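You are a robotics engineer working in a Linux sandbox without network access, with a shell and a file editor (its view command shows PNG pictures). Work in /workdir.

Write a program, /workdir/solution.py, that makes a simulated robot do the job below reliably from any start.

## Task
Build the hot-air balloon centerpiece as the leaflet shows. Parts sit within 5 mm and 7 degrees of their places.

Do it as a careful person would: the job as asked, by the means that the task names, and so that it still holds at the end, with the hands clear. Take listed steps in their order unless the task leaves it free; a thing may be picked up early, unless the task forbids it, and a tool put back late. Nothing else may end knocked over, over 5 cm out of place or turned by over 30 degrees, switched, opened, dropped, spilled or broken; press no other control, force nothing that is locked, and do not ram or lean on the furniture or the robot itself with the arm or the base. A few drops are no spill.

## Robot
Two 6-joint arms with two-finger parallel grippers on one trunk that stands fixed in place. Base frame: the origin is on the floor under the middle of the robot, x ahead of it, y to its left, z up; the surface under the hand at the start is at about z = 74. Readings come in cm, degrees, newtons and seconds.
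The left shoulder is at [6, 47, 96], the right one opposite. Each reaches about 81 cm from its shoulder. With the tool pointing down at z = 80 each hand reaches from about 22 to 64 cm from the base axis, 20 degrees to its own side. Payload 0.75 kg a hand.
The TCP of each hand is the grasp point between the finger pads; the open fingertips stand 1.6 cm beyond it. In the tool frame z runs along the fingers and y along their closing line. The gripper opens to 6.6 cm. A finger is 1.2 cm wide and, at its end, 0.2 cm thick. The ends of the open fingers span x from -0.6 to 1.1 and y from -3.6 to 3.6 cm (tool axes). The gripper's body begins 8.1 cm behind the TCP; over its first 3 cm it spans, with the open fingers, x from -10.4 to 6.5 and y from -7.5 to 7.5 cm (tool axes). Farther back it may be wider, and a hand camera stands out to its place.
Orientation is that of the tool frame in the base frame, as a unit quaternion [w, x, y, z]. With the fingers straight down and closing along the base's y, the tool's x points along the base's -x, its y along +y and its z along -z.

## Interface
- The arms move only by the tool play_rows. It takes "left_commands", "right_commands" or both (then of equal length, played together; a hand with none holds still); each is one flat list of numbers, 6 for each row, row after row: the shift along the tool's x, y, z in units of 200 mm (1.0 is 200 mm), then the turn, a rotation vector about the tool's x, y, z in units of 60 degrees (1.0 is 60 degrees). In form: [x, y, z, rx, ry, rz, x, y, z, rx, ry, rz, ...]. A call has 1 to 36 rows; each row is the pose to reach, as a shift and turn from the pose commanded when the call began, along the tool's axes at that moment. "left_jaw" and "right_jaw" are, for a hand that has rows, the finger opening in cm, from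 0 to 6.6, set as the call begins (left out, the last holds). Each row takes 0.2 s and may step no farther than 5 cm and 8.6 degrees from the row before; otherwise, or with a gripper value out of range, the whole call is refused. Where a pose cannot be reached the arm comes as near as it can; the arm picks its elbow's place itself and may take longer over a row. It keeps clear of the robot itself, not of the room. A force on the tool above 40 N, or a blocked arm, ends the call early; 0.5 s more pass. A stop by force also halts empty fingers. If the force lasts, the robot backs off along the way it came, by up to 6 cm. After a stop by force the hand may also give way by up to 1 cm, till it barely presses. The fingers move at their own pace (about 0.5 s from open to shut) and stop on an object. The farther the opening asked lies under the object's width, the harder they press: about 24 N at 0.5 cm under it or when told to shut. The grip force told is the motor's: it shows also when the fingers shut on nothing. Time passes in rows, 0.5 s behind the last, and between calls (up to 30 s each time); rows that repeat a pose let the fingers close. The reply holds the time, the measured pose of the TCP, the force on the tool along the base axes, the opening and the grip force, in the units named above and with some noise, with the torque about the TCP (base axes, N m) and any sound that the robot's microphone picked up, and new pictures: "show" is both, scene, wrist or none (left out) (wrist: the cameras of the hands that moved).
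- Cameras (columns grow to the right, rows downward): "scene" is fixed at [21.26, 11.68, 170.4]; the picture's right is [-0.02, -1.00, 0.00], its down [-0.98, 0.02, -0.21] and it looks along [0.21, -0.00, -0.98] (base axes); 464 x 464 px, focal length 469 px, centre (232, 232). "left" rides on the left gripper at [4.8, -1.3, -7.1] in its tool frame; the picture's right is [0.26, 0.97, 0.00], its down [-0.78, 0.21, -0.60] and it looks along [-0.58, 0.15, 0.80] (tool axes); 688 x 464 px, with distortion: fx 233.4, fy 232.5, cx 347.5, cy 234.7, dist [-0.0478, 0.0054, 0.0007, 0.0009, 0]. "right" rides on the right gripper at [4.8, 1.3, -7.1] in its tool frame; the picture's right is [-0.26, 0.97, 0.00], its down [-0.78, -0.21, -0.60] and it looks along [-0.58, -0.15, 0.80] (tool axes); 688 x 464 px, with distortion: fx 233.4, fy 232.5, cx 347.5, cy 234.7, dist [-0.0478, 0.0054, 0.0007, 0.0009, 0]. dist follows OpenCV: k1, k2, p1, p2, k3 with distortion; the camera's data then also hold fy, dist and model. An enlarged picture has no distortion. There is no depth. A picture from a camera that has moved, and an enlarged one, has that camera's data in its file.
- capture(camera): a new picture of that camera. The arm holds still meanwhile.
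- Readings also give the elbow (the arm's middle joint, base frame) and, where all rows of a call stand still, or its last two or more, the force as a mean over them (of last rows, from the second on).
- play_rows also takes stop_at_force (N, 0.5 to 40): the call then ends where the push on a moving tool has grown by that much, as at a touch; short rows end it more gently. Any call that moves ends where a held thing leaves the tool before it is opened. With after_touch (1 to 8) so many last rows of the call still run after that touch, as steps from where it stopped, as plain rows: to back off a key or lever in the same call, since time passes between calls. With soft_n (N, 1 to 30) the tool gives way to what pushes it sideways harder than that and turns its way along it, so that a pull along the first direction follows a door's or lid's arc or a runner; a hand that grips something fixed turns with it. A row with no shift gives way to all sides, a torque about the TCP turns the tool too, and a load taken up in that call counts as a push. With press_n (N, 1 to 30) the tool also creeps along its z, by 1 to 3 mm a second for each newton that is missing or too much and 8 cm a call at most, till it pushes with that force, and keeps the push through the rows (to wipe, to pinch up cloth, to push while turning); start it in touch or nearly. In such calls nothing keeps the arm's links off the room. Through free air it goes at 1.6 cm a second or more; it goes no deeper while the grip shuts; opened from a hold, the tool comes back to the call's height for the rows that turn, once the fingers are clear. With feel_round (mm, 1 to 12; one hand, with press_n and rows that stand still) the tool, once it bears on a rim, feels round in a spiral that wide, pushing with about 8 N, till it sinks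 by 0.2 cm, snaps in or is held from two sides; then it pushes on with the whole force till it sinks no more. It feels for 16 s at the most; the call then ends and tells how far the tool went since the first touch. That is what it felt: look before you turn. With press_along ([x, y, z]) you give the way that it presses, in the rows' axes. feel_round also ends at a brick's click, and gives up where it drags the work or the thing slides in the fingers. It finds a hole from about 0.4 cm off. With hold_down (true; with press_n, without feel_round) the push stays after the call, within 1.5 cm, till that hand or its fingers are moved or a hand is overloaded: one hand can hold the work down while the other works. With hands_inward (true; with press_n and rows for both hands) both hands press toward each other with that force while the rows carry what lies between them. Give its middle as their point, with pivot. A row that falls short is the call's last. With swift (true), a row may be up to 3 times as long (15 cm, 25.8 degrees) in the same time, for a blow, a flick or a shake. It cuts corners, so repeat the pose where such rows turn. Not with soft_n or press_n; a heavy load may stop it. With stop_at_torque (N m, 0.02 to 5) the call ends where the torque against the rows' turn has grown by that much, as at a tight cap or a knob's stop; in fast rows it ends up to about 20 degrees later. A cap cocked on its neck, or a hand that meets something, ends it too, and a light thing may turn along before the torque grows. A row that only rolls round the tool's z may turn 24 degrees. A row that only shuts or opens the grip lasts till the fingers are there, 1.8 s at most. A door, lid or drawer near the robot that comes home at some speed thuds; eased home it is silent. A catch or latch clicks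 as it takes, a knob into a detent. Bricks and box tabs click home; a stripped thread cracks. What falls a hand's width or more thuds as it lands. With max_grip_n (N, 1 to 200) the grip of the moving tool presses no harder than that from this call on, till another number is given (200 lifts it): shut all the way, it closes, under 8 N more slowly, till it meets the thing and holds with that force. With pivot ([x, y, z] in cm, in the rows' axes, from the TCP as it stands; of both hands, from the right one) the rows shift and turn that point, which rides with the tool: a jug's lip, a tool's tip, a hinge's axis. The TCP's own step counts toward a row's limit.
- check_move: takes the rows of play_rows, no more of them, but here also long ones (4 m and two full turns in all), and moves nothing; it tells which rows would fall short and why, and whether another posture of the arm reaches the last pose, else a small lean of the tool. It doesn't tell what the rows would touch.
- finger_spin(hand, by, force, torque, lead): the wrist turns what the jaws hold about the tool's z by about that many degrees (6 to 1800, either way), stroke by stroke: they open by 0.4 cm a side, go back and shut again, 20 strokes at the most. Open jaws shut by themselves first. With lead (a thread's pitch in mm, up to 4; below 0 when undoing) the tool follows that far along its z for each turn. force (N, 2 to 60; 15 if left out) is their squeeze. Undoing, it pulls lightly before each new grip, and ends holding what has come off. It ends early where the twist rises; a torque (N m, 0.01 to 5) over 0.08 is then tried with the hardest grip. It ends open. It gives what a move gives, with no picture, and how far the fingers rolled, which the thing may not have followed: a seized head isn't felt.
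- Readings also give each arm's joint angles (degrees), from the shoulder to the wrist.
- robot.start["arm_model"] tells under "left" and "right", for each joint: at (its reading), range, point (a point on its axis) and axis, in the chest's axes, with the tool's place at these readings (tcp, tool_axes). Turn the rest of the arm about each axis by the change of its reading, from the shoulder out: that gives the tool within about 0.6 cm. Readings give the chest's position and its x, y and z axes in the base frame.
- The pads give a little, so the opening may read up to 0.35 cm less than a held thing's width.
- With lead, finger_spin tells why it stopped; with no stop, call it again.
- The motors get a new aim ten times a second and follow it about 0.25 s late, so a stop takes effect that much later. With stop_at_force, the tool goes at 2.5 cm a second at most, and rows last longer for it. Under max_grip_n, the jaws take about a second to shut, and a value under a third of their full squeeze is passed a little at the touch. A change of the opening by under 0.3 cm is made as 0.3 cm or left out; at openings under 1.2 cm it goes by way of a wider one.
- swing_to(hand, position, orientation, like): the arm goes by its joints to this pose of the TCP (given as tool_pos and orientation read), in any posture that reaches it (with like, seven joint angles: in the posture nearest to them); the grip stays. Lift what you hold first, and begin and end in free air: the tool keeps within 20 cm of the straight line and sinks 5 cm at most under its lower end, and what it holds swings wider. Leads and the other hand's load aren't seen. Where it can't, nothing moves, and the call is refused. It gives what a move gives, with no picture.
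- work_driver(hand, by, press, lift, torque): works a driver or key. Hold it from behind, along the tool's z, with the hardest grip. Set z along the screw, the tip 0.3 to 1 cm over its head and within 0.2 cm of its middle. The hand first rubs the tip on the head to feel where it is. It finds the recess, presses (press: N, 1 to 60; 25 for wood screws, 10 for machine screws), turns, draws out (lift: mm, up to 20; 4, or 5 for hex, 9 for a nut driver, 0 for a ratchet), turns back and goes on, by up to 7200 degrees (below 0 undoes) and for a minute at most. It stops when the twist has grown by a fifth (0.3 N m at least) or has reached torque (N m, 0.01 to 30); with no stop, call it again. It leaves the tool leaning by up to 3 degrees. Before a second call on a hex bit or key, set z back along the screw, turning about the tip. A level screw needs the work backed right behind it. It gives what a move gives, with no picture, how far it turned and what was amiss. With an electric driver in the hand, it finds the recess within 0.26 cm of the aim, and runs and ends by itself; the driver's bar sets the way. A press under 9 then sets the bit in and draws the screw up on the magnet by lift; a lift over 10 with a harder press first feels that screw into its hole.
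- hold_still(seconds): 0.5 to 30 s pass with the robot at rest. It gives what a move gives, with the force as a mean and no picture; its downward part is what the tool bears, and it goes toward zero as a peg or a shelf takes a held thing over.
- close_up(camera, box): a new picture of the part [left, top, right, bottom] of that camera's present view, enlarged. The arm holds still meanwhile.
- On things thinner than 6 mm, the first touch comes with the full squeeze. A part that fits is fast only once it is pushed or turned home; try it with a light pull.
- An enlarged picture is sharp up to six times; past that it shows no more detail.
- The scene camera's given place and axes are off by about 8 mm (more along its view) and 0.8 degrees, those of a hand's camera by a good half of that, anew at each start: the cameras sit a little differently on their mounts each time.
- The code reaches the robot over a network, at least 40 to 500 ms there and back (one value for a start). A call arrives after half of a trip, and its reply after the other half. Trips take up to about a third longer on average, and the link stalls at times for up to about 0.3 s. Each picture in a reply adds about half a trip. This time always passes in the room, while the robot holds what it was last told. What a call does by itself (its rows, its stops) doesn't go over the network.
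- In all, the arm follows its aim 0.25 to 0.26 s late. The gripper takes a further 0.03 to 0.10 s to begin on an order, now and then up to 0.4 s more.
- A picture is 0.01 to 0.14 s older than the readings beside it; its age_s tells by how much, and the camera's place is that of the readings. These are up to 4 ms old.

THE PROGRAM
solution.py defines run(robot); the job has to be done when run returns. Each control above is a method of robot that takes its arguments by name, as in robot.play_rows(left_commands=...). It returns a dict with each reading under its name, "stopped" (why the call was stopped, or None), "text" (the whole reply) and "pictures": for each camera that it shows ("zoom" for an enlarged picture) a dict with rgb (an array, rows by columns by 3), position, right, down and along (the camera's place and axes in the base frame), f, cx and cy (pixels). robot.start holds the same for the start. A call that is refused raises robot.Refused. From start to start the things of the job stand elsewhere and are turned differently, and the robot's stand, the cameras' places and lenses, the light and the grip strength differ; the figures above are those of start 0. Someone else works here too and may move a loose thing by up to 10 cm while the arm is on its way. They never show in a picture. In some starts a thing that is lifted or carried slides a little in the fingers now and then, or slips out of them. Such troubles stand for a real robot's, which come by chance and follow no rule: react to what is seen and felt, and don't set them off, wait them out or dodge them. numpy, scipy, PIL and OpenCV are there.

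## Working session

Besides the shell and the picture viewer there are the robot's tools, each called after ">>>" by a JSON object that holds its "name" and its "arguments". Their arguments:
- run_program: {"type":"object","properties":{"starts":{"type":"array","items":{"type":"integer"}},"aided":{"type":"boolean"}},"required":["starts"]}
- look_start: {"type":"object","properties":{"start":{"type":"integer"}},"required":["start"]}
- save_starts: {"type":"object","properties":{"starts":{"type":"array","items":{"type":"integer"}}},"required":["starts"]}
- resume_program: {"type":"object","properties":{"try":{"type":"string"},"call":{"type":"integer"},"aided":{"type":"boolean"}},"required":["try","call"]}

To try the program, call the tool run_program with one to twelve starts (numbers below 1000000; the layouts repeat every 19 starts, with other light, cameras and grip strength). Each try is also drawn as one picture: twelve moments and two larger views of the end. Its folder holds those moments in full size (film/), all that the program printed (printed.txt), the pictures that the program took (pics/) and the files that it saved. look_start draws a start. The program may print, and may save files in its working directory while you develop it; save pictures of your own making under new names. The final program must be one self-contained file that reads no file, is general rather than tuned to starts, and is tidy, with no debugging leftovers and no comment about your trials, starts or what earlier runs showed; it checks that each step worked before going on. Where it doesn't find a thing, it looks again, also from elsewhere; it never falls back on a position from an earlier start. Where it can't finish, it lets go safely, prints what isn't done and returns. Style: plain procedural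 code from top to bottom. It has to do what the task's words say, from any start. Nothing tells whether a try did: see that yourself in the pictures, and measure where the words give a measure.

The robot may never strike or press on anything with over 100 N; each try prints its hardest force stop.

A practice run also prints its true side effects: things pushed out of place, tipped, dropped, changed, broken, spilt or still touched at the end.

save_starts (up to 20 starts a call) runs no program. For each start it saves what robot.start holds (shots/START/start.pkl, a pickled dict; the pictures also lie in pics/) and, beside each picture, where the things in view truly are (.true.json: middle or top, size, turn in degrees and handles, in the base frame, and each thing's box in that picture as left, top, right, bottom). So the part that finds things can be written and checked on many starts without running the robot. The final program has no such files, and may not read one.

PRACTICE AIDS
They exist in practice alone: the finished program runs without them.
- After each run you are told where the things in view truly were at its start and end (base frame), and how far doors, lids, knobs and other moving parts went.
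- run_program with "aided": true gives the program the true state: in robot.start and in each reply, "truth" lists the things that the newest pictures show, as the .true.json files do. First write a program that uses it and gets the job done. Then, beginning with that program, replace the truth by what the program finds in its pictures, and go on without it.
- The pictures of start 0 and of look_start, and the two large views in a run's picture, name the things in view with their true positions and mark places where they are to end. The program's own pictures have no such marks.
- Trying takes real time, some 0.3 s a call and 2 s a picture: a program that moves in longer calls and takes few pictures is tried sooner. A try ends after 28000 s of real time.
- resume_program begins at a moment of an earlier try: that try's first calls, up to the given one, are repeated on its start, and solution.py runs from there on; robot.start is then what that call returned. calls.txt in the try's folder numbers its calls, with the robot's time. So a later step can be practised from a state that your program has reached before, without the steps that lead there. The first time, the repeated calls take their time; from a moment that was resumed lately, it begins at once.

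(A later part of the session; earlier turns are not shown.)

```bash
cd /workdir && ls && wc -l src/*.py dv.py && cat build.sh && cat src/10_base.py src/20_arm.py src/30_move.py
```

```text
__pycache__
build.sh
cal1.py
cal2.py
cal3.py
devlib.py
dv.py
last.sh
lv.sh
mont.py
pics
plot.py
runs
shots
sol.py
solution.py
src
start0
tmp
vis0.py
   85 src/10_base.py
   92 src/20_arm.py
   69 src/30_move.py
  164 src/35_room.py
   75 src/40_see.py
  241 src/42_edges.py
  143 src/50_parts.py
   47 src/60_cal.py
  186 src/70_find.py
  223 src/80_handle.py
  103 src/85_insert.py
   31 src/90_main.py
  127 dv.py
 1586 total
cd /workdir; cat src/*.py > sol.py
import cv2
import numpy as np

TABLE = 74.0
UP = np.array([0.0, 0.0, 1.0])
SIDES = ("left", "right")


# ---------------------------------------------------------------- poses

def rotation(vector):
    """The rotation matrix of a rotation vector in degrees."""
    return cv2.Rodrigues(np.radians(np.array(vector, float)))[0]


def pose(place=(0, 0, 0), turn=(0, 0, 0)):
    T = np.eye(4)
    T[:3, :3] = rotation(turn)
    T[:3, 3] = place
    return T


def inv(T):
    return np.linalg.inv(T)


def apply(T, points):
    return np.asarray(points, float) @ T[:3, :3].T + T[:3, 3]


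def nudged(T, step):
    """T shifted by step[:3] and turned about its own origin by step[3:], in base axes."""
    N = T.copy()
    N[:3, 3] += step[:3]
    if len(step) > 3:
        N[:3, :3] = rotation(step[3:6]) @ T[:3, :3]
    return N


def step_to(A, B):
    """The step for which nudged(A, step) is B."""
    R = B[:3, :3] @ A[:3, :3].T
    axis = np.array([R[2, 1] - R[1, 2], R[0, 2] - R[2, 0], R[1, 0] - R[0, 1]]) / 2
    sine, cosine = norm(axis), (np.trace(R) - 1) / 2
    if sine < 1e-6 and cosine < 0:
        turn = cv2.Rodrigues(R)[0].ravel()
    else:
        turn = axis * np.arctan2(sine, cosine) / max(sine, 1e-12)
    return np.r_[B[:3, 3] - A[:3, 3], np.degrees(turn)]


def norm(v):
    return np.linalg.norm(v, axis=-1)


def unit(v):
    return v / (norm(v)[..., None] + 1e-12)


def wrap(angle, period=360.0):
    return (angle + period / 2) % period - period / 2


def yaw_of(T):
    return np.degrees(np.arctan2(T[1, 0] - T[0, 1], T[0, 0] + T[1, 1]))


def tilt_of(T):
    return np.degrees(np.arccos(np.clip(T[2, 2], -1, 1)))


def levelled(T):
    return pose(T[:3, 3], (0, 0, yaw_of(T)))


def lifted(T, height):
    return nudged(T, height * UP)


def slopes(function, x, steps):
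    """The value of a function at x and its Jacobian by forward differences."""
    value = function(x)
    columns = [(function(x + h * e) - value) / h for h, e in zip(steps, np.eye(len(x)))]
    return value, np.array(columns).T


# ---------------------------------------------------------------- arm geometry

JOINTS = [0, 1, 3, 4, 5, 6]
WRIST_TO_TOOL = np.array([[0.0, 0, 1], [0, 1, 0], [-1, 0, 0]])


def about(axis, angle):
    c, s = np.cos(angle), np.sin(angle)
    if axis == "x":
        return np.array([[1, 0, 0], [0, c, -s], [0, s, c]])
    if axis == "y":
        return np.array([[c, 0, s], [0, 1, 0], [-s, 0, c]])
    return np.array([[c, -s, 0], [s, c, 0], [0, 0, 1]])


def make_arm(start, side):
    model = start["arm_model"][side]
    shoulder, elbow, wrist = (np.array(model["point"][i]) for i in (1, 3, 5))
    mirror = model["axis"][0][2]
    at = np.array(model["at"])[JOINTS]
    outward = about("z", np.radians(mirror * at[0]))[:, 0]
    upper = elbow - shoulder
    return {
        "side": side,
        "shoulder": shoulder + start["chest position"],
        "links": (norm(upper), norm(wrist - elbow), norm(np.array(model["tcp"]) - wrist)),
        "bend": np.arctan2(upper @ outward, upper[2]) - np.radians(at[1]),
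        "signs": np.array([mirror, 1, 1, mirror, 1, mirror]),
        "limits": np.array(model["range"])[JOINTS],
        "errors": np.zeros(15),
        "sag": np.zeros(6),
        "band": np.array([0.27, 0.7, 0.4, 0.15, 0.15, 0.3]),
        "doubt": np.tile(np.diag([0.3, 0.02]), (6, 1, 1)),
        "load": None,
    }


def forward(arm, q):
    """The pose of the TCP that the motors report at the joint angles q."""
    a = np.radians(q * arm["signs"])
    upper, fore, hand = arm["links"]
    R = about("z", a[0])
    place = arm["shoulder"] + R @ about("y", a[1] + arm["bend"])[:, 2] * upper
    R = R @ about("y", a[1] + a[2] - np.pi / 2)
    place = place + R[:, 0] * fore
    R = R @ about("x", a[3]) @ about("y", a[4]) @ about("x", a[5])
    T = np.eye(4)
    T[:3, :3] = R @ WRIST_TO_TOOL
    T[:3, 3] = place + R[:, 0] * hand
    return T


def backward(arm, T):
    """The joint angles for a reported pose; out of reach, the arm is stretched toward it."""
    upper, fore, hand = arm["links"]
    wrist = T[:3, 3] - hand * T[:3, 2] - arm["shoulder"]
    span = np.clip(norm(wrist), 5.0, upper + fore - 0.07)
    slope = np.arctan2(norm(wrist[:2]), wrist[2])
    first = slope - np.arccos(min(1, (upper ** 2 + span ** 2 - fore ** 2) / (2 * upper * span)))
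    second = slope + np.arccos(min(1, (fore ** 2 + span ** 2 - upper ** 2) / (2 * fore * span)))
    waist = np.arctan2(wrist[1], wrist[0])
    M = (about("z", waist) @ about("y", second - np.pi / 2)).T @ T[:3, :3] @ WRIST_TO_TOOL.T
    a = [waist, first - arm["bend"], second - first + arm["bend"], np.arctan2(M[1, 0], -M[2, 0]),
         np.arccos(np.clip(M[0, 0], -1, 1)), np.arctan2(M[0, 1], M[0, 2])]
    return np.degrees(a) * arm["signs"]


def true_tool(arm, q, errors=None):
    """Where the TCP truly is. The errors are six joint offsets, a base shift and the camera's mount."""
    errors = arm["errors"] if errors is None else errors
    return nudged(forward(arm, q + errors[:6]), errors[6:9])


def camera_on_tool(arm, errors=None):
    errors = arm["errors"] if errors is None else errors
    return pose(errors[9:12], errors[12:15]) @ arm["camera"]


def tool(arm):
    return true_tool(arm, arm["q"])


def joints_for(arm, T):
    return backward(arm, nudged(T, -arm["errors"][6:9])) - arm["errors"][:6]


def ease(arm, q):
    """How many degrees a posture keeps from the joint limits and from a stretched elbow or wrist."""
    low, high = arm["limits"].T
    return min((q - low).min(), (high - q).min(), q[2] - 20, q[4] - 10, 125 - abs(q[3]))


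# ---------------------------------------------------------------- moving against the joints' friction

def take_readings(arm, reply):
    """Refines the coarsely rounded joint angles with the finely read place of the TCP."""
    q = np.array(reply[arm["side"] + "_joint angles"])[JOINTS]
    place, J = slopes(lambda x: forward(arm, x)[:3, 3], q, [0.01] * 6)
    miss = reply[arm["side"] + "_tool_pos"] - place
    arm["q"] = q + J.T @ np.linalg.solve(J @ J.T + 0.02 * np.eye(3), miss)
    arm["gap"] = reply[arm["side"] + "_finger_gap"]


def play(job, arm, aims, **options):
    """Plays joint aims as rows, in as many calls as it takes. Tells why it was stopped, if it was."""
    side, poses = arm["side"], []
    last = backward(arm, arm["command"])
    for aim in aims:
        step = step_to(forward(arm, last), forward(arm, aim))
        count = int(max(norm(step[:3]) / 4.0, norm(step[3:]) / 7.5)) + 1
        poses += [forward(arm, last + (aim - last) * (k + 1) / count) for k in range(count)]
        last = aim
    while poses:
        rows, origin = [], inv(arm["command"])
        while poses and len(rows) < 36 and (not rows or norm(rows[-1][3:]) < 2.5):
            arm["command"] = poses.pop(0)
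            rows.append(step_to(np.eye(4), origin @ arm["command"]) / [20, 20, 20, 60, 60, 60])
        options[side + "_commands"] = np.ravel(rows).tolist()
        reply = job["robot"].play_rows(**options)
        options.pop(side + "_jaw", None)
        job["reply"] = reply
        for each in job["arms"].values():
            take_readings(each, reply)
        strayed = step_to(forward(arm, arm["q"]), arm["command"])
        if reply["stopped"] or norm(strayed[:3]) > 4.5:
            arm["command"] = forward(arm, arm["q"])
            arm["doubt"][:, 0, 0] += 0.3
            return reply["stopped"] or "the arm fell short"
    return None


def learn_friction(arm, aim, way, travel):
    """Updates each joint's sag and dead band from where it came to rest."""
    for j in range(6):
        P = arm["doubt"][j] + np.diag([2e-3, 2e-5]) * (1 + abs(travel[j]))
        miss = arm["q"][j] - (aim[j] + arm["sag"][j] - way[j] * arm["band"][j])
        if travel[j] * way[j] > 0.08 or miss * way[j] < 0:
            H = np.array([1.0, -way[j]])
            gain = P @ H / (H @ P @ H + 0.012 + 0.002 * abs(travel[j]))
            arm["sag"][j] += gain[0] * miss
            arm["band"][j] = np.clip(arm["band"][j] + gain[1] * miss, 0.05, 1.3)
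            P = P - np.outer(gain, H @ P)
        arm["doubt"][j] = P


def follow(job, arm, path, free=True, **options):
    """Goes through joint angles, leading each joint by its dead band, and ends slack inside it."""
    before = arm["q"]
    reached, way, aims = before, np.zeros(6), []
    for q in path:
        moving = np.abs(q - reached) > 0.02
        way = np.where(moving, np.sign(q - reached), way)
        reached = np.where(moving, q, reached)
        aims.append(q - arm["sag"] + way * arm["band"])
    aim = aims[-1]
    stopped = play(job, arm, aims + [aim, aim, path[-1] - arm["sag"]], **options)
    if free and not stopped:
        learn_friction(arm, aim, way, (arm["q"] - before) * (np.sign(path[-1] - before) == way))
    return stopped
```

```bash
cd /workdir && cat src/35_room.py src/40_see.py src/42_edges.py
```

```text
# ---------------------------------------------------------------- keeping clear
# The arms are covered with balls (x, y, z, radius). A thing is covered with upright blocks
# (middle, half sizes, corner radius) in its own frame.

FINGER_BALLS = np.array([(0.3 + way * x, y, z, r) for way in (1, -1) for x, y, z, r in [
    (0.28, 0.15, 1.3, 0.28), (0.45, 0.33, 0.7, 0.38), (0.65, 0.55, -0.1, 0.52), (0.85, 0.85, -1.2, 0.75),
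    (1.15, 1.25, -2.7, 1.05), (1.55, 1.7, -4.8, 1.45), (1.5, 1.8, -7.0, 1.6)]])
BODY_BALLS = np.array([(x, y, -9.8, 2.1) for x in (-1.3, 1.3) for y in (-6, -3, 0, 3, 6)] + [
    (4.9, -1.2, -8.0, 1.7), (4.9, 1.2, -8.0, 1.7), (-4.5, 0, -11, 2.9), (-8, -1.2, -11, 2.9), (-8, 1.2, -11, 2.9),
    (-6, 0, -14.5, 3.0), (-10, 0, -13.5, 3.3), (0, 0, -13.5, 4.0), (0, 0, -17, 4.0), (0, 0, -20.5, 4.0)])


def hand_balls(gap):
    finger = FINGER_BALLS + (0, gap / 2, 0, 0)
    return np.vstack([finger, finger * (1, -1, 1, 1), BODY_BALLS])


def thing_balls(thing):
    a = np.arange(12) * np.pi / 6 + np.pi / 4
    outward = np.c_[np.cos(a), np.sin(a)]
    return np.array([(*(block[:2] + np.sign(way) * (block[3:5] - block[6]) + way * block[6]), z, 0.2)
                     for block in thing["blocks"] for way in outward
                     for z in block[2] + block[5] * np.linspace(-1, 1, int(block[5]) + 2)])


def moved_balls(T, balls):
    return np.c_[apply(T, balls[:, :3]), balls[:, 3]]


def arm_balls(arm, q, gap, load=None):
    T, a = true_tool(arm, q), np.radians(q * arm["signs"])
    wrist = apply(T, (0, 0, -arm["links"][2]))
    elbow = arm["shoulder"] + about("z", a[0]) @ about("y", a[1] + arm["bend"])[:, 2] * arm["links"][0]
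    links = np.vstack([np.linspace(wrist, elbow, 7)[1:], np.linspace(elbow, arm["shoulder"], 5)[1:-1]])
    own = hand_balls(gap) if load is None else np.vstack([hand_balls(gap), load])
    return np.vstack([moved_balls(T, own), np.c_[links, [4.5, 3.5, 3.5, 4.5, 6, 6, 5.5, 5.5, 5.5]]])


def distances(things, points):
    """How far points lie from the nearest of these things; below zero is inside."""
    least = np.full(points.shape[:-1], 99.0)
    for thing in things:
        blocks = thing["blocks"]
        out = np.abs(apply(inv(thing["pose"]), points)[..., None, :] - blocks[:, :3]) - blocks[:, 3:6]
        flat = out[..., :2] + blocks[:, 6:]
        out = np.stack([norm(np.maximum(flat, 0)) + np.minimum(flat.max(-1), 0) - blocks[:, 6], out[..., 2]], -1)
        least = np.minimum(least, (norm(np.maximum(out, 0)) + np.minimum(out.max(-1), 0)).min(-1))
    return least


def known(job):
    return [thing for thing in job["things"].values() if thing["pose"] is not None]


def standing(job, *but):
    """The things that no hand holds."""
    skip = [arm["load"] for arm in job["arms"].values()] + list(but)
    return [thing for thing in known(job) if not any(thing is other for other in skip)]


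def other_arm(job, arm):
    return job["arms"][SIDES[arm["side"] == SIDES[0]]]


def load_balls(arm):
    return moved_balls(arm["grip"], thing_balls(arm["load"])) if arm["load"] else None


def room(job, arm, postures, gap=None, but=(), laden=True):
    """For each posture, how far the arm and its load keep from everything else."""
    load = load_balls(arm) if laden else None
    balls = np.array([arm_balls(arm, q, arm["gap"] if gap is None else gap, load) for q in postures])
    least = (distances(standing(job, *but) + job["room"], balls[..., :3]) - balls[..., 3]).min(1)
    other = other_arm(job, arm)
    theirs = arm_balls(other, other["q"], other["gap"], load_balls(other))
    apart = norm(balls[:, :, None, :3] - theirs[:, :3]) - balls[:, :, None, 3] - theirs[:, 3]
    return np.minimum(least, apart.min((1, 2)) - 1.5)


def in_sight(eye, points, balls, things):
    """Which of the points the eye sees past these balls and things."""
    rays, length = unit(points - eye), norm(points - eye)
    balls = balls[norm(balls[:, :3] - eye) > balls[:, 3] + 0.3]
    along = np.clip(rays @ (balls[:, :3] - eye).T, 0, length[:, None] - 0.3)
    free = (norm(eye + rays[:, None] * along[..., None] - balls[:, :3]) > balls[:, 3]).all(1)
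    back = np.minimum(np.cumsum(np.linspace(0.3, 0.8, 36)), length[:, None])
    return free & (distances(things, points[:, None] - rays[:, None] * back[..., None]) > -0.03).all(1)


def all_balls(job):
    return np.vstack([arm_balls(arm, arm["q"], arm["gap"]) for arm in job["arms"].values()])


def in_steps(corners, size):
    """A way through joint space in steps of at most this many degrees, easing in and out of each leg."""
    path = []
    for a, b in zip(corners, corners[1:]):
        count = int(np.abs((b - a) * (1, 1, 1, 0.6, 0.6, 0.4)).max() / size * 1.3) + 1
        along = np.arange(1, count + 1) / count
        path += [a + (b - a) * s for s in along - np.sin(2 * np.pi * along) / (8 * np.pi)]
    return path


def travel(job, arm, goal, **options):
    """Goes to a posture by the simplest way that keeps clear. Tells whether it got there."""
    start, gap = arm["q"], max(arm["gap"], options.get(arm["side"] + "_jaw", 0))
    ends = room(job, arm, [start, goal], gap)
    heights = (0, 3, 6, 10, 15, 21)
    ways = sorted(((up, down, back) for up in heights for down in heights for back in (0, 10, 20)),
                  key=lambda way: way[0] + way[1] + 1.5 * way[2])
    best = (-9.0, None)
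    for up, down, back in ways:
        corners = [start, joints_for(arm, lifted(tool(arm), up)), joints_for(arm, lifted(true_tool(arm, goal), down)), goal]
        if back:
            T = true_tool(arm, (corners[1] + corners[2]) / 2)
            corners.insert(2, joints_for(arm, nudged(T, back * unit((arm["shoulder"] - T[:3, 3]) * (1, 1, 0)))))
        if min(ease(arm, q) for q in corners[1:-1]) < min(-5, ease(arm, start)):
            continue
        corners = [start] + [b for a, b in zip(corners, corners[1:-1]) if np.abs(b - a).max() > 0.1] + [goal]
        path = in_steps(corners, 2.0)
        places = np.array([forward(arm, q)[:3, 3] for q in path])
        wanted = np.min([ends[0] + 0.3 * norm(places - forward(arm, start)[:3, 3]) - 0.2, 2.0 + 0 * places[:, 0],
                         ends[1] + 0.3 * norm(places - places[-1]) - 0.2], 0)
        best = max(best, ((room(job, arm, path, gap) - wanted).min(), corners), key=lambda each: each[0])
        if best[0] >= 0:
            break
    if best[0] < -0.7:
        return False
    return not follow(job, arm, in_steps(best[1], 2.5 if arm["load"] else 4.0), **options)


def bearing(arm, place):
    return np.degrees(np.arctan2(place[1] - arm["shoulder"][1], place[0] - arm["shoulder"][0]))


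def pointing(place, heading, slant=0.0, roll=0.0):
    """A frame whose z points down, slanted toward a heading, and whose x points away from that heading."""
    T = pose(place)
    T[:3, :3] = about("z", np.radians(heading)) @ about("y", np.radians(180 - slant)) @ about("z", np.radians(roll))
    return T


def aim_camera(job, arm, points, heading, slant, distance, roll=0.0, but=()):
    """Brings a hand's camera to where it sees some points well, as near the asked viewpoint as can be."""
    middle, camera = (points.min(0) + points.max(0)) / 2, camera_on_tool(arm)
    options = sorted((abs(turn) / 30 + abs(lean) / 12 + (far - 1) * 4 + abs(spin) / 60 + aside / 60, turn, lean, far, spin, aside)
                     for turn in (0, 15, -15, 30, -30, 50, -50, 75, -75) for lean in (0, 10, -10, 22, 36)
                     for far in (1, 1.25, 1.6) for spin in (0, 30, -30, 60, -60, 90, -90, 180) for aside in (9, 20, 33))
    other, rated = other_arm(job, arm), []
    theirs = arm_balls(other, other["q"], other["gap"])
    for cost, turn, lean, far, spin, aside in options:
        if len(rated) > 3 and cost > min(rated, key=lambda each: each[0])[0]:
            break
        T = pointing(middle, heading + turn, slant + lean, roll + spin) @ pose((0, 0, -distance * far), (0, aside, 0))
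        T = T @ pose(-camera[:3, 3])
        q = joints_for(arm, T)
        if ease(arm, q) < 3 or room(job, arm, [q])[0] < 2.0:
            continue
        local = apply(inv(T @ camera), points)
        framed = (np.abs(local[:, :2]) < local[:, 2:] * (1.2, 0.85)).all(1)
        seen = in_sight((T @ camera)[:3, 3], points, np.vstack([theirs, arm_balls(arm, q, arm["gap"])]), standing(job, *but))
        rated.append((cost + 10 * (1 - np.mean(framed & seen)), q))
    return any(travel(job, arm, q) for _, q in sorted(rated, key=lambda each: each[0])[:4])

# ---------------------------------------------------------------- pictures

def camera_pose(picture):
    u, _, v = np.linalg.svd(np.array([picture["right"], picture["down"], picture["along"]], float).T)
    T = pose(picture["position"])
    T[:3, :3] = u @ v
    return T


def make_view(job, picture, arm):
    view = {"rgb": picture["rgb"].astype(np.float32) + 10, "f": picture["f"], "blurred": {}, "drift": np.zeros(6),
            "centre": np.array([picture["cx"], picture["cy"]]) - 0.5, "pose": camera_pose(picture)}
    if arm:
        view["q"] = arm["q"] = backward(arm, view["pose"] @ inv(arm["camera"]))
        view["pose"] = tool(arm) @ camera_on_tool(arm)
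    view["balls"] = all_balls(job)
    return view


def zoom(job, arm, points, margin=1.0):
    """An enlarged picture round some points, from a hand's camera or (arm None) the scene's."""
    name = arm["side"] if arm else "scene"
    lens = job["robot"].start["pictures"][name]
    camera = tool(arm) @ camera_on_tool(arm) if arm else camera_pose(lens)
    local = apply(inv(camera), np.reshape(points, (-1, 3)))
    depth = np.maximum(local[:, 2:], 2.0)
    flat = np.clip(local[:, :2] / depth, -1.6, 1.6)
    k1, k2 = lens.get("dist", (0, 0))[:2]
    square = (flat ** 2).sum(1, keepdims=True)
    pixels = flat * (1 + k1 * square + k2 * square ** 2) * lens["f"] + (lens["cx"], lens["cy"])
    pad = margin * lens["f"] / depth
    size = np.array(lens["rgb"].shape[1::-1])
    low, high = np.clip((pixels - pad).min(0), 0, size), np.clip((pixels + pad).max(0), 0, size)
    half = np.clip(((high - low) / size).max(), 1 / 6, 1) * size / 2
    middle = np.clip((low + high) / 2, half, size - half)
    box = [int(round(v)) for v in np.r_[middle - half, middle + half]]
    return make_view(job, job["robot"].close_up(camera=name, box=box)["pictures"]["zoom"], arm)


def project(view, points):
    local = (points - view["pose"][:3, 3]) @ view["pose"][:3, :3]
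    return local[..., :2] / np.maximum(local[..., 2:], 0.1) * view["f"] + view["centre"]


def sight(view, pixels):
    """The directions in which the camera sees these pixels."""
    flat = (np.asarray(pixels, float) - view["centre"]) / view["f"]
    return unit(np.concatenate([flat, np.ones_like(flat[..., :1])], -1) @ view["pose"][:3, :3].T)


def on_level(view, pixels, height):
    rays, eye = sight(view, pixels), view["pose"][:3, 3]
    return eye + rays * (height - eye[2]) / np.minimum(rays[..., 2:], -1e-3)


def pixels_per_cm(view, place):
    return view["f"] / max(3.0, (place - view["pose"][:3, 3]) @ view["pose"][:3, 2])


def blurred(view, sigma):
    key = round(sigma, 1)
    if key not in view["blurred"]:
        view["blurred"][key] = cv2.GaussianBlur(view["rgb"], (0, 0), key)
    return view["blurred"][key]


def sample(image, pixels):
    pixels = np.clip(pixels, -9999, 9999).astype(np.float32)
    return cv2.remap(image, pixels[..., 0], pixels[..., 1], cv2.INTER_LINEAR, borderMode=cv2.BORDER_REPLICATE)


def in_picture(view, pixels):
    return ((pixels > 3) & (pixels < np.array(view["rgb"].shape[1::-1]) - 8)).all(-1)


# ---------------------------------------------------------------- edge models
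# A model is a function of the eye's place in the thing's own frame. It gives a row for each point on
# an edge: its place, its tangent, the colour that fades across it (from the left of the tangent to
# its right, as seen), and how surely it shows.

LIGHT = np.array([1, 1, 1]) / 3
WOOD = np.array([1.3, -0.8, 0.0])
YELLOW = np.array([0.5, 0.4, -0.9])
RED = np.array([0.9, -0.6, -0.3])
ANY = np.zeros(3)


def edge_rows(points, tangents, colour):
    return np.hstack([points, tangents, np.tile([*colour, 1], (len(points), 1))])


def only(edges, showing):
    return np.c_[edges[:, :9], edges[:, 9] * showing]


def line(a, b, colour, count):
    a, b = np.array(a, float), np.array(b, float)
    along = (np.arange(count)[:, None] + 0.5) / count
    return edge_rows(a + (b - a) * along, np.tile(unit(b - a), (count, 1)), colour)


def polygon(corners, colour, counts):
    return np.vstack([line(a, b, colour, n) for a, b, n in zip(corners, np.roll(corners, -1, 0), counts) if n])


def rectangle(centre, half, colour, counts, corner, way=1):
    x, y = half
    ends = [(corner - x, -y), (x - corner, -y), (x, corner - y), (x, y - corner),
            (x - corner, y), (corner - x, y), (-x, y - corner), (-x, corner - y)]
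    edges = polygon(np.c_[ends, np.zeros(8)] + centre, colour, [counts[0], 0, counts[1], 0] * 2)
    edges[:, 3:6] *= way
    return edges


def ring(centre, radius, colour, count, way=1):
    a = (np.arange(count) + 0.5) * 2 * np.pi / count
    return edge_rows(np.array(centre) + radius * np.c_[np.cos(a), np.sin(a), 0 * a],
                     way * np.c_[-np.sin(a), np.cos(a), 0 * a], colour)


def facing(eye, edges, flare=0.0):
    """How squarely the wall under or over some level edges faces the eye."""
    return (unit(np.cross(edges[:, 3:6], UP) - flare * UP) * unit(eye - edges[:, :3])).sum(1)


def top_rim(eye, edges):
    """The upper rim of a wall. From below, only its near side shows."""
    above = eye[2] > edges[0, 2]
    return edges if above else only(edges, facing(eye, edges) > 0)


def low_rim(eye, edges, flare=0.0):
    """The lower rim of a wall, as far as it stands out against what lies behind."""
    above = eye[2] > edges[0, 2]
    return only(edges, facing(eye, edges, flare) * (1 if above else -1) > 0.03)


def flanks(eye, heights, radii, colour):
    """The two sides of an upright round thing with these radii, as the eye sees them."""
    radii = radii + 0 * heights
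    flare = np.gradient(radii, heights)
    cosine = (radii + flare * (eye[2] - heights)) / max(norm(eye[:2]), 1e-3)
    sides = []
    for way in (1, -1):
        a = np.arctan2(eye[1], eye[0]) + way * np.arccos(np.clip(cosine, -0.99, 0.99))
        outward = np.c_[np.cos(a), np.sin(a), 0 * a]
        side = edge_rows(outward * radii[:, None] + heights[:, None] * UP,
                         way * unit(outward * flare[:, None] + UP), colour)
        sides.append(only(side, np.abs(cosine) < 0.9))
    return np.vstack(sides)


def plate(eye, edges, half):
    """The outline and the creases of an upright plate, cut to edges that lie in the plane y = 0."""
    side = 1 if eye[1] > 0 else -1
    turned_to = ((eye - edges[:, :3]) * np.cross(edges[:, 3:6], (0, -1, 0))).sum(1) > 0
    rim, crease = edges.copy(), only(edges, 0.3 * turned_to)
    rim[:, 1] = np.where(turned_to, -side, side) * half
    rim[:, 3:6] *= -side
    crease[:, 1], crease[:, 6:9] = side * half, ANY
    return np.vstack([rim, crease])


def placed(edges, T):
    return np.hstack([apply(T, edges[:, :3]), edges[:, 3:6] @ T[:3, :3].T, edges[:, 6:]])


def edges_in(view, thing, T):
    """The edges of a thing at a pose that are turned to a camera, in the thing's own frame."""
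    edges = thing["model"](apply(inv(T), view["pose"][:3, 3]))
    return edges[edges[:, 9] > 0]


def edge_pixels(view, edges):
    pixels = project(view, edges[:, :3])
    along = unit(project(view, edges[:, :3] + 0.01 * edges[:, 3:6]) - pixels)
    return pixels, along, np.c_[-along[:, 1], along[:, 0]]


def fading(change, colours):
    """How much of its colour each edge loses across it; an edge of ANY colour takes any change."""
    return np.where(colours.any(-1), (change * colours).sum(-1), norm(change) * 0.55)


def match_edges(view, edges, reach):
    """Seeks each edge within reach pixels. Gives how far off it lies, its normal and how clear it is."""
    pixels, along, normal = edge_pixels(view, edges)
    scale = max(1.0, reach / 8)
    offsets = np.arange(-reach - 2 * scale, reach + 2.01 * scale, scale / 2)
    across = pixels[:, None] + normal[:, None] * offsets[:, None]
    image = blurred(view, 0.6 * scale)
    profile = sum(sample(image, across + along[:, None] * aside * scale) for aside in (-1.5, 0, 1.5))
    profile /= profile.mean(1, keepdims=True)
    drop, offsets = fading(profile[:, :-4] - profile[:, 4:], edges[:, None, 6:9]), offsets[2:-2]
    peak = (drop[:, 1:-1] >= drop[:, :-2]) & (drop[:, 1:-1] > drop[:, 2:])
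    merit = peak * np.clip(drop[:, 1:-1], 0, 0.35) * np.exp(-0.75 * (offsets[1:-1] / reach) ** 2)
    best, rows = merit.argmax(1) + 1, np.arange(len(edges))
    a, b, c = drop[rows, best - 1], drop[rows, best], drop[rows, best + 1]
    offset = offsets[best] + np.clip(0.5 * (a - c) / np.minimum(a - 2 * b + c, -1e-6), -1, 1) * scale / 2
    return offset, normal, np.clip((b - 0.04) / 0.12, 0, 1) * (merit.max(1) > 0) * in_picture(view, pixels)


def search(view, thing, T, span, turns=(0,), count=21):
    """The level shift and turn of T that lay a thing's edges best on the picture, and their merit."""
    grid = np.linspace(-span, span, count)
    shifts = np.array([(x, y, 0) for x in grid for y in grid])
    sigma = round(max(1.0, 0.6 * (grid[1] - grid[0]) * pixels_per_cm(view, T[:3, 3])), 1)
    if ("slope", sigma) not in view["blurred"]:
        image = np.log(blurred(view, sigma))
        view["blurred"]["slope", sigma] = np.dstack([cv2.Sobel(image, -1, 1, 0), cv2.Sobel(image, -1, 0, 1)]) * sigma
    best = (-9.0, T)
    for turn in turns:
        turned = nudged(T, [0, 0, 0, 0, 0, turn])
        edges = placed(edges_in(view, thing, turned), turned)
        normal, pixels = edge_pixels(view, edges)[2], project(view, edges[None, :, :3] + shifts[:, None])
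        seen = in_picture(view, pixels)
        index = np.rint(pixels * seen[..., None]).astype(int)
        slope = view["blurred"]["slope", sigma][index[..., 1], index[..., 0]]
        drop = fading(-slope[..., :3] * normal[:, :1] - slope[..., 3:] * normal[:, 1:], edges[:, 6:9])
        merit = (np.clip(drop, -0.5, 1) * seen) @ edges[:, 9] / edges[:, 9].sum()
        if merit.max() > best[0]:
            best = (merit.max(), nudged(turned, shifts[merit.argmax()]))
    return best


# ---------------------------------------------------------------- fitting things to pictures
# A body is a thing whose pose is known to within a spread: three shifts and three turns in the axes
# of some frame, and how far it is squashed along that frame's y. A view may drift by a spread, too.

def body(thing, spread, frame=None, squash=0.0):
    frame = pose(thing["pose"][:3, 3]) if frame is None else frame
    return {"thing": thing, "pose": thing["pose"], "frame": frame, "squash": squash,
            "spread": np.r_[spread, 0.04 * bool(squash)] + 1e-4}


def body_pose(each, x, squashed=False):
    T = each["frame"] @ pose(x[:3], x[3:6]) @ inv(each["frame"]) @ each["pose"]
    if squashed:
        across = T[:3, :3].T @ each["frame"][:3, 1]
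        T[:3, :3] = T[:3, :3] @ (np.eye(3) + (x[6] - each["squash"]) * np.outer(across, across))
    return T


def visible_edges(job, view, each):
    """The edges of a body that lie in a picture and that nothing hides."""
    edges = edges_in(view, each["thing"], each["pose"])
    points = apply(each["pose"], edges[:, :3])
    name = each["thing"]["name"]
    others = [other for other in known(job) if name not in (other["name"], STOCK.get(other["name"], [0])[0])]
    free = in_picture(view, project(view, points)) & in_sight(view["pose"][:3, 3], points, view["balls"], others)
    return edges[free], edges[free, 9].sum() / edges[:, 9].sum()


def adjust(views, bodies, pairs, x, spread, capture):
    """Moves the bodies and views, from x on, till the edges of each pair of them lie on the pictures."""
    for part in (1, 0.5, 0.25, 0.12, 0):
        rows = []
        for v, b, own in pairs:
            at, column = x[7 * b:][:7], 7 * len(bodies) + 6 * v
            view = dict(views[v], pose=nudged(views[v]["pose"], x[column:][:6]))
            T, frame = body_pose(bodies[b], at, True), bodies[b]["frame"]
            edges = placed(own, T)
            points, eye, axes = edges[:, :3], view["pose"][:3, 3], view["pose"][:3, :3]
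            magnified = pixels_per_cm(view, points.mean(0))
            reach = int(np.clip(part * min(capture * magnified, 32), 3, 32))
            offset, normal, clear = match_edges(view, edges, reach)
            local = (points - eye) @ axes
            pull = view["f"] / local[:, 2:] * np.c_[normal, -(normal * local[:, :2]).sum(1) / local[:, 2]] @ axes.T
            J = np.zeros((len(points), len(x)))
            J[:, 7 * b:7 * b + 7] = np.c_[pull @ frame[:3, :3],
                                          np.radians(np.cross(points - frame[:3, 3], pull)) @ frame[:3, :3],
                                          (pull @ frame[:3, 1]) * ((points - T[:3, 3]) @ frame[:3, 1])]
            J[:, column:column + 6] = -np.c_[pull, np.radians(np.cross(points - eye, pull))]
            slack = max(1.3, bodies[b]["thing"]["slack"] * magnified)
            rows.append(np.c_[np.tile([b, reach, slack], (len(own), 1)), own[:, 9], clear, offset, J * spread])
        rows = np.vstack(rows)
        (owner, reach, slack, shows, clear, offset), J = rows[:, :6].T, rows[:, 6:]
        step = np.zeros(len(x))
        for tightness in (2, 3, 4, 5, 5):
            scale = np.maximum(reach / tightness, slack / 2)
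            weight = shows * clear / (1 + ((J @ step - offset) / scale) ** 2) ** 2 / np.maximum(scale, 1) ** 2 / 2
            knowledge = J.T @ (J * weight[:, None])
            step = np.linalg.solve(knowledge + np.eye(len(x)), J.T @ (weight * offset) - x / spread)
        x = x + step * spread
    good = (np.abs(J @ step - offset) < slack) & (clear > 0.3)
    shares = np.array([shows[good & (owner == b)].sum() / max(shows[owner == b].sum(), 8) for b in range(len(bodies))])
    return x, shares, knowledge / np.outer(spread, spread)


def fit(job, views, bodies, tries=1, capture=0.4):
    """Fits bodies to views from several first guesses. Notes in each body its pose, the part of its
    edges that is in view, and the share of those that was found."""
    spread = np.concatenate([each["spread"] for each in bodies] + [view["drift"] + 1e-4 for view in views])
    chance, best = np.random.default_rng(0), (-99.0, np.zeros(len(spread)), np.zeros(len(bodies)), None)
    for attempt in range(tries + 1):
        x, pairs = best[1].copy(), []
        for b, each in enumerate(bodies):
            if attempt in (0, tries):
                seen = [visible_edges(job, view, dict(each, pose=body_pose(each, x[7 * b:]))) for view in views]
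                each["edges"], each["in view"] = [edges for edges, _ in seen], max(part for _, part in seen)
            elif best[2][b] < 0.85:
                x[7 * b:7 * b + 6] = chance.normal(size=6) * each["spread"][:6] * chance.choice([0.5, 1, 1.6])
            pairs += [(v, b, edges) for v, edges in enumerate(each["edges"]) if len(edges) > 3]
        if pairs and (attempt in (0, tries) or best[2].min() < 0.85):
            x, shares, knowledge = adjust(views, bodies, pairs, x, spread, capture * (attempt < tries))
            merit = shares.sum() - 0.002 * ((x / spread) ** 2).sum()
            if merit > best[0] or attempt == tries:
                best = (merit, x, shares, knowledge)
    _, x, shares, knowledge = best
    for b, each in enumerate(bodies):
        each.update(found=body_pose(each, x[7 * b:]), share=shares[b], x=x[7 * b:7 * b + 7])
        if knowledge is not None:
            each["knowledge"] = knowledge[7 * b:7 * b + 6, 7 * b:7 * b + 6]
    return bodies[0]
```

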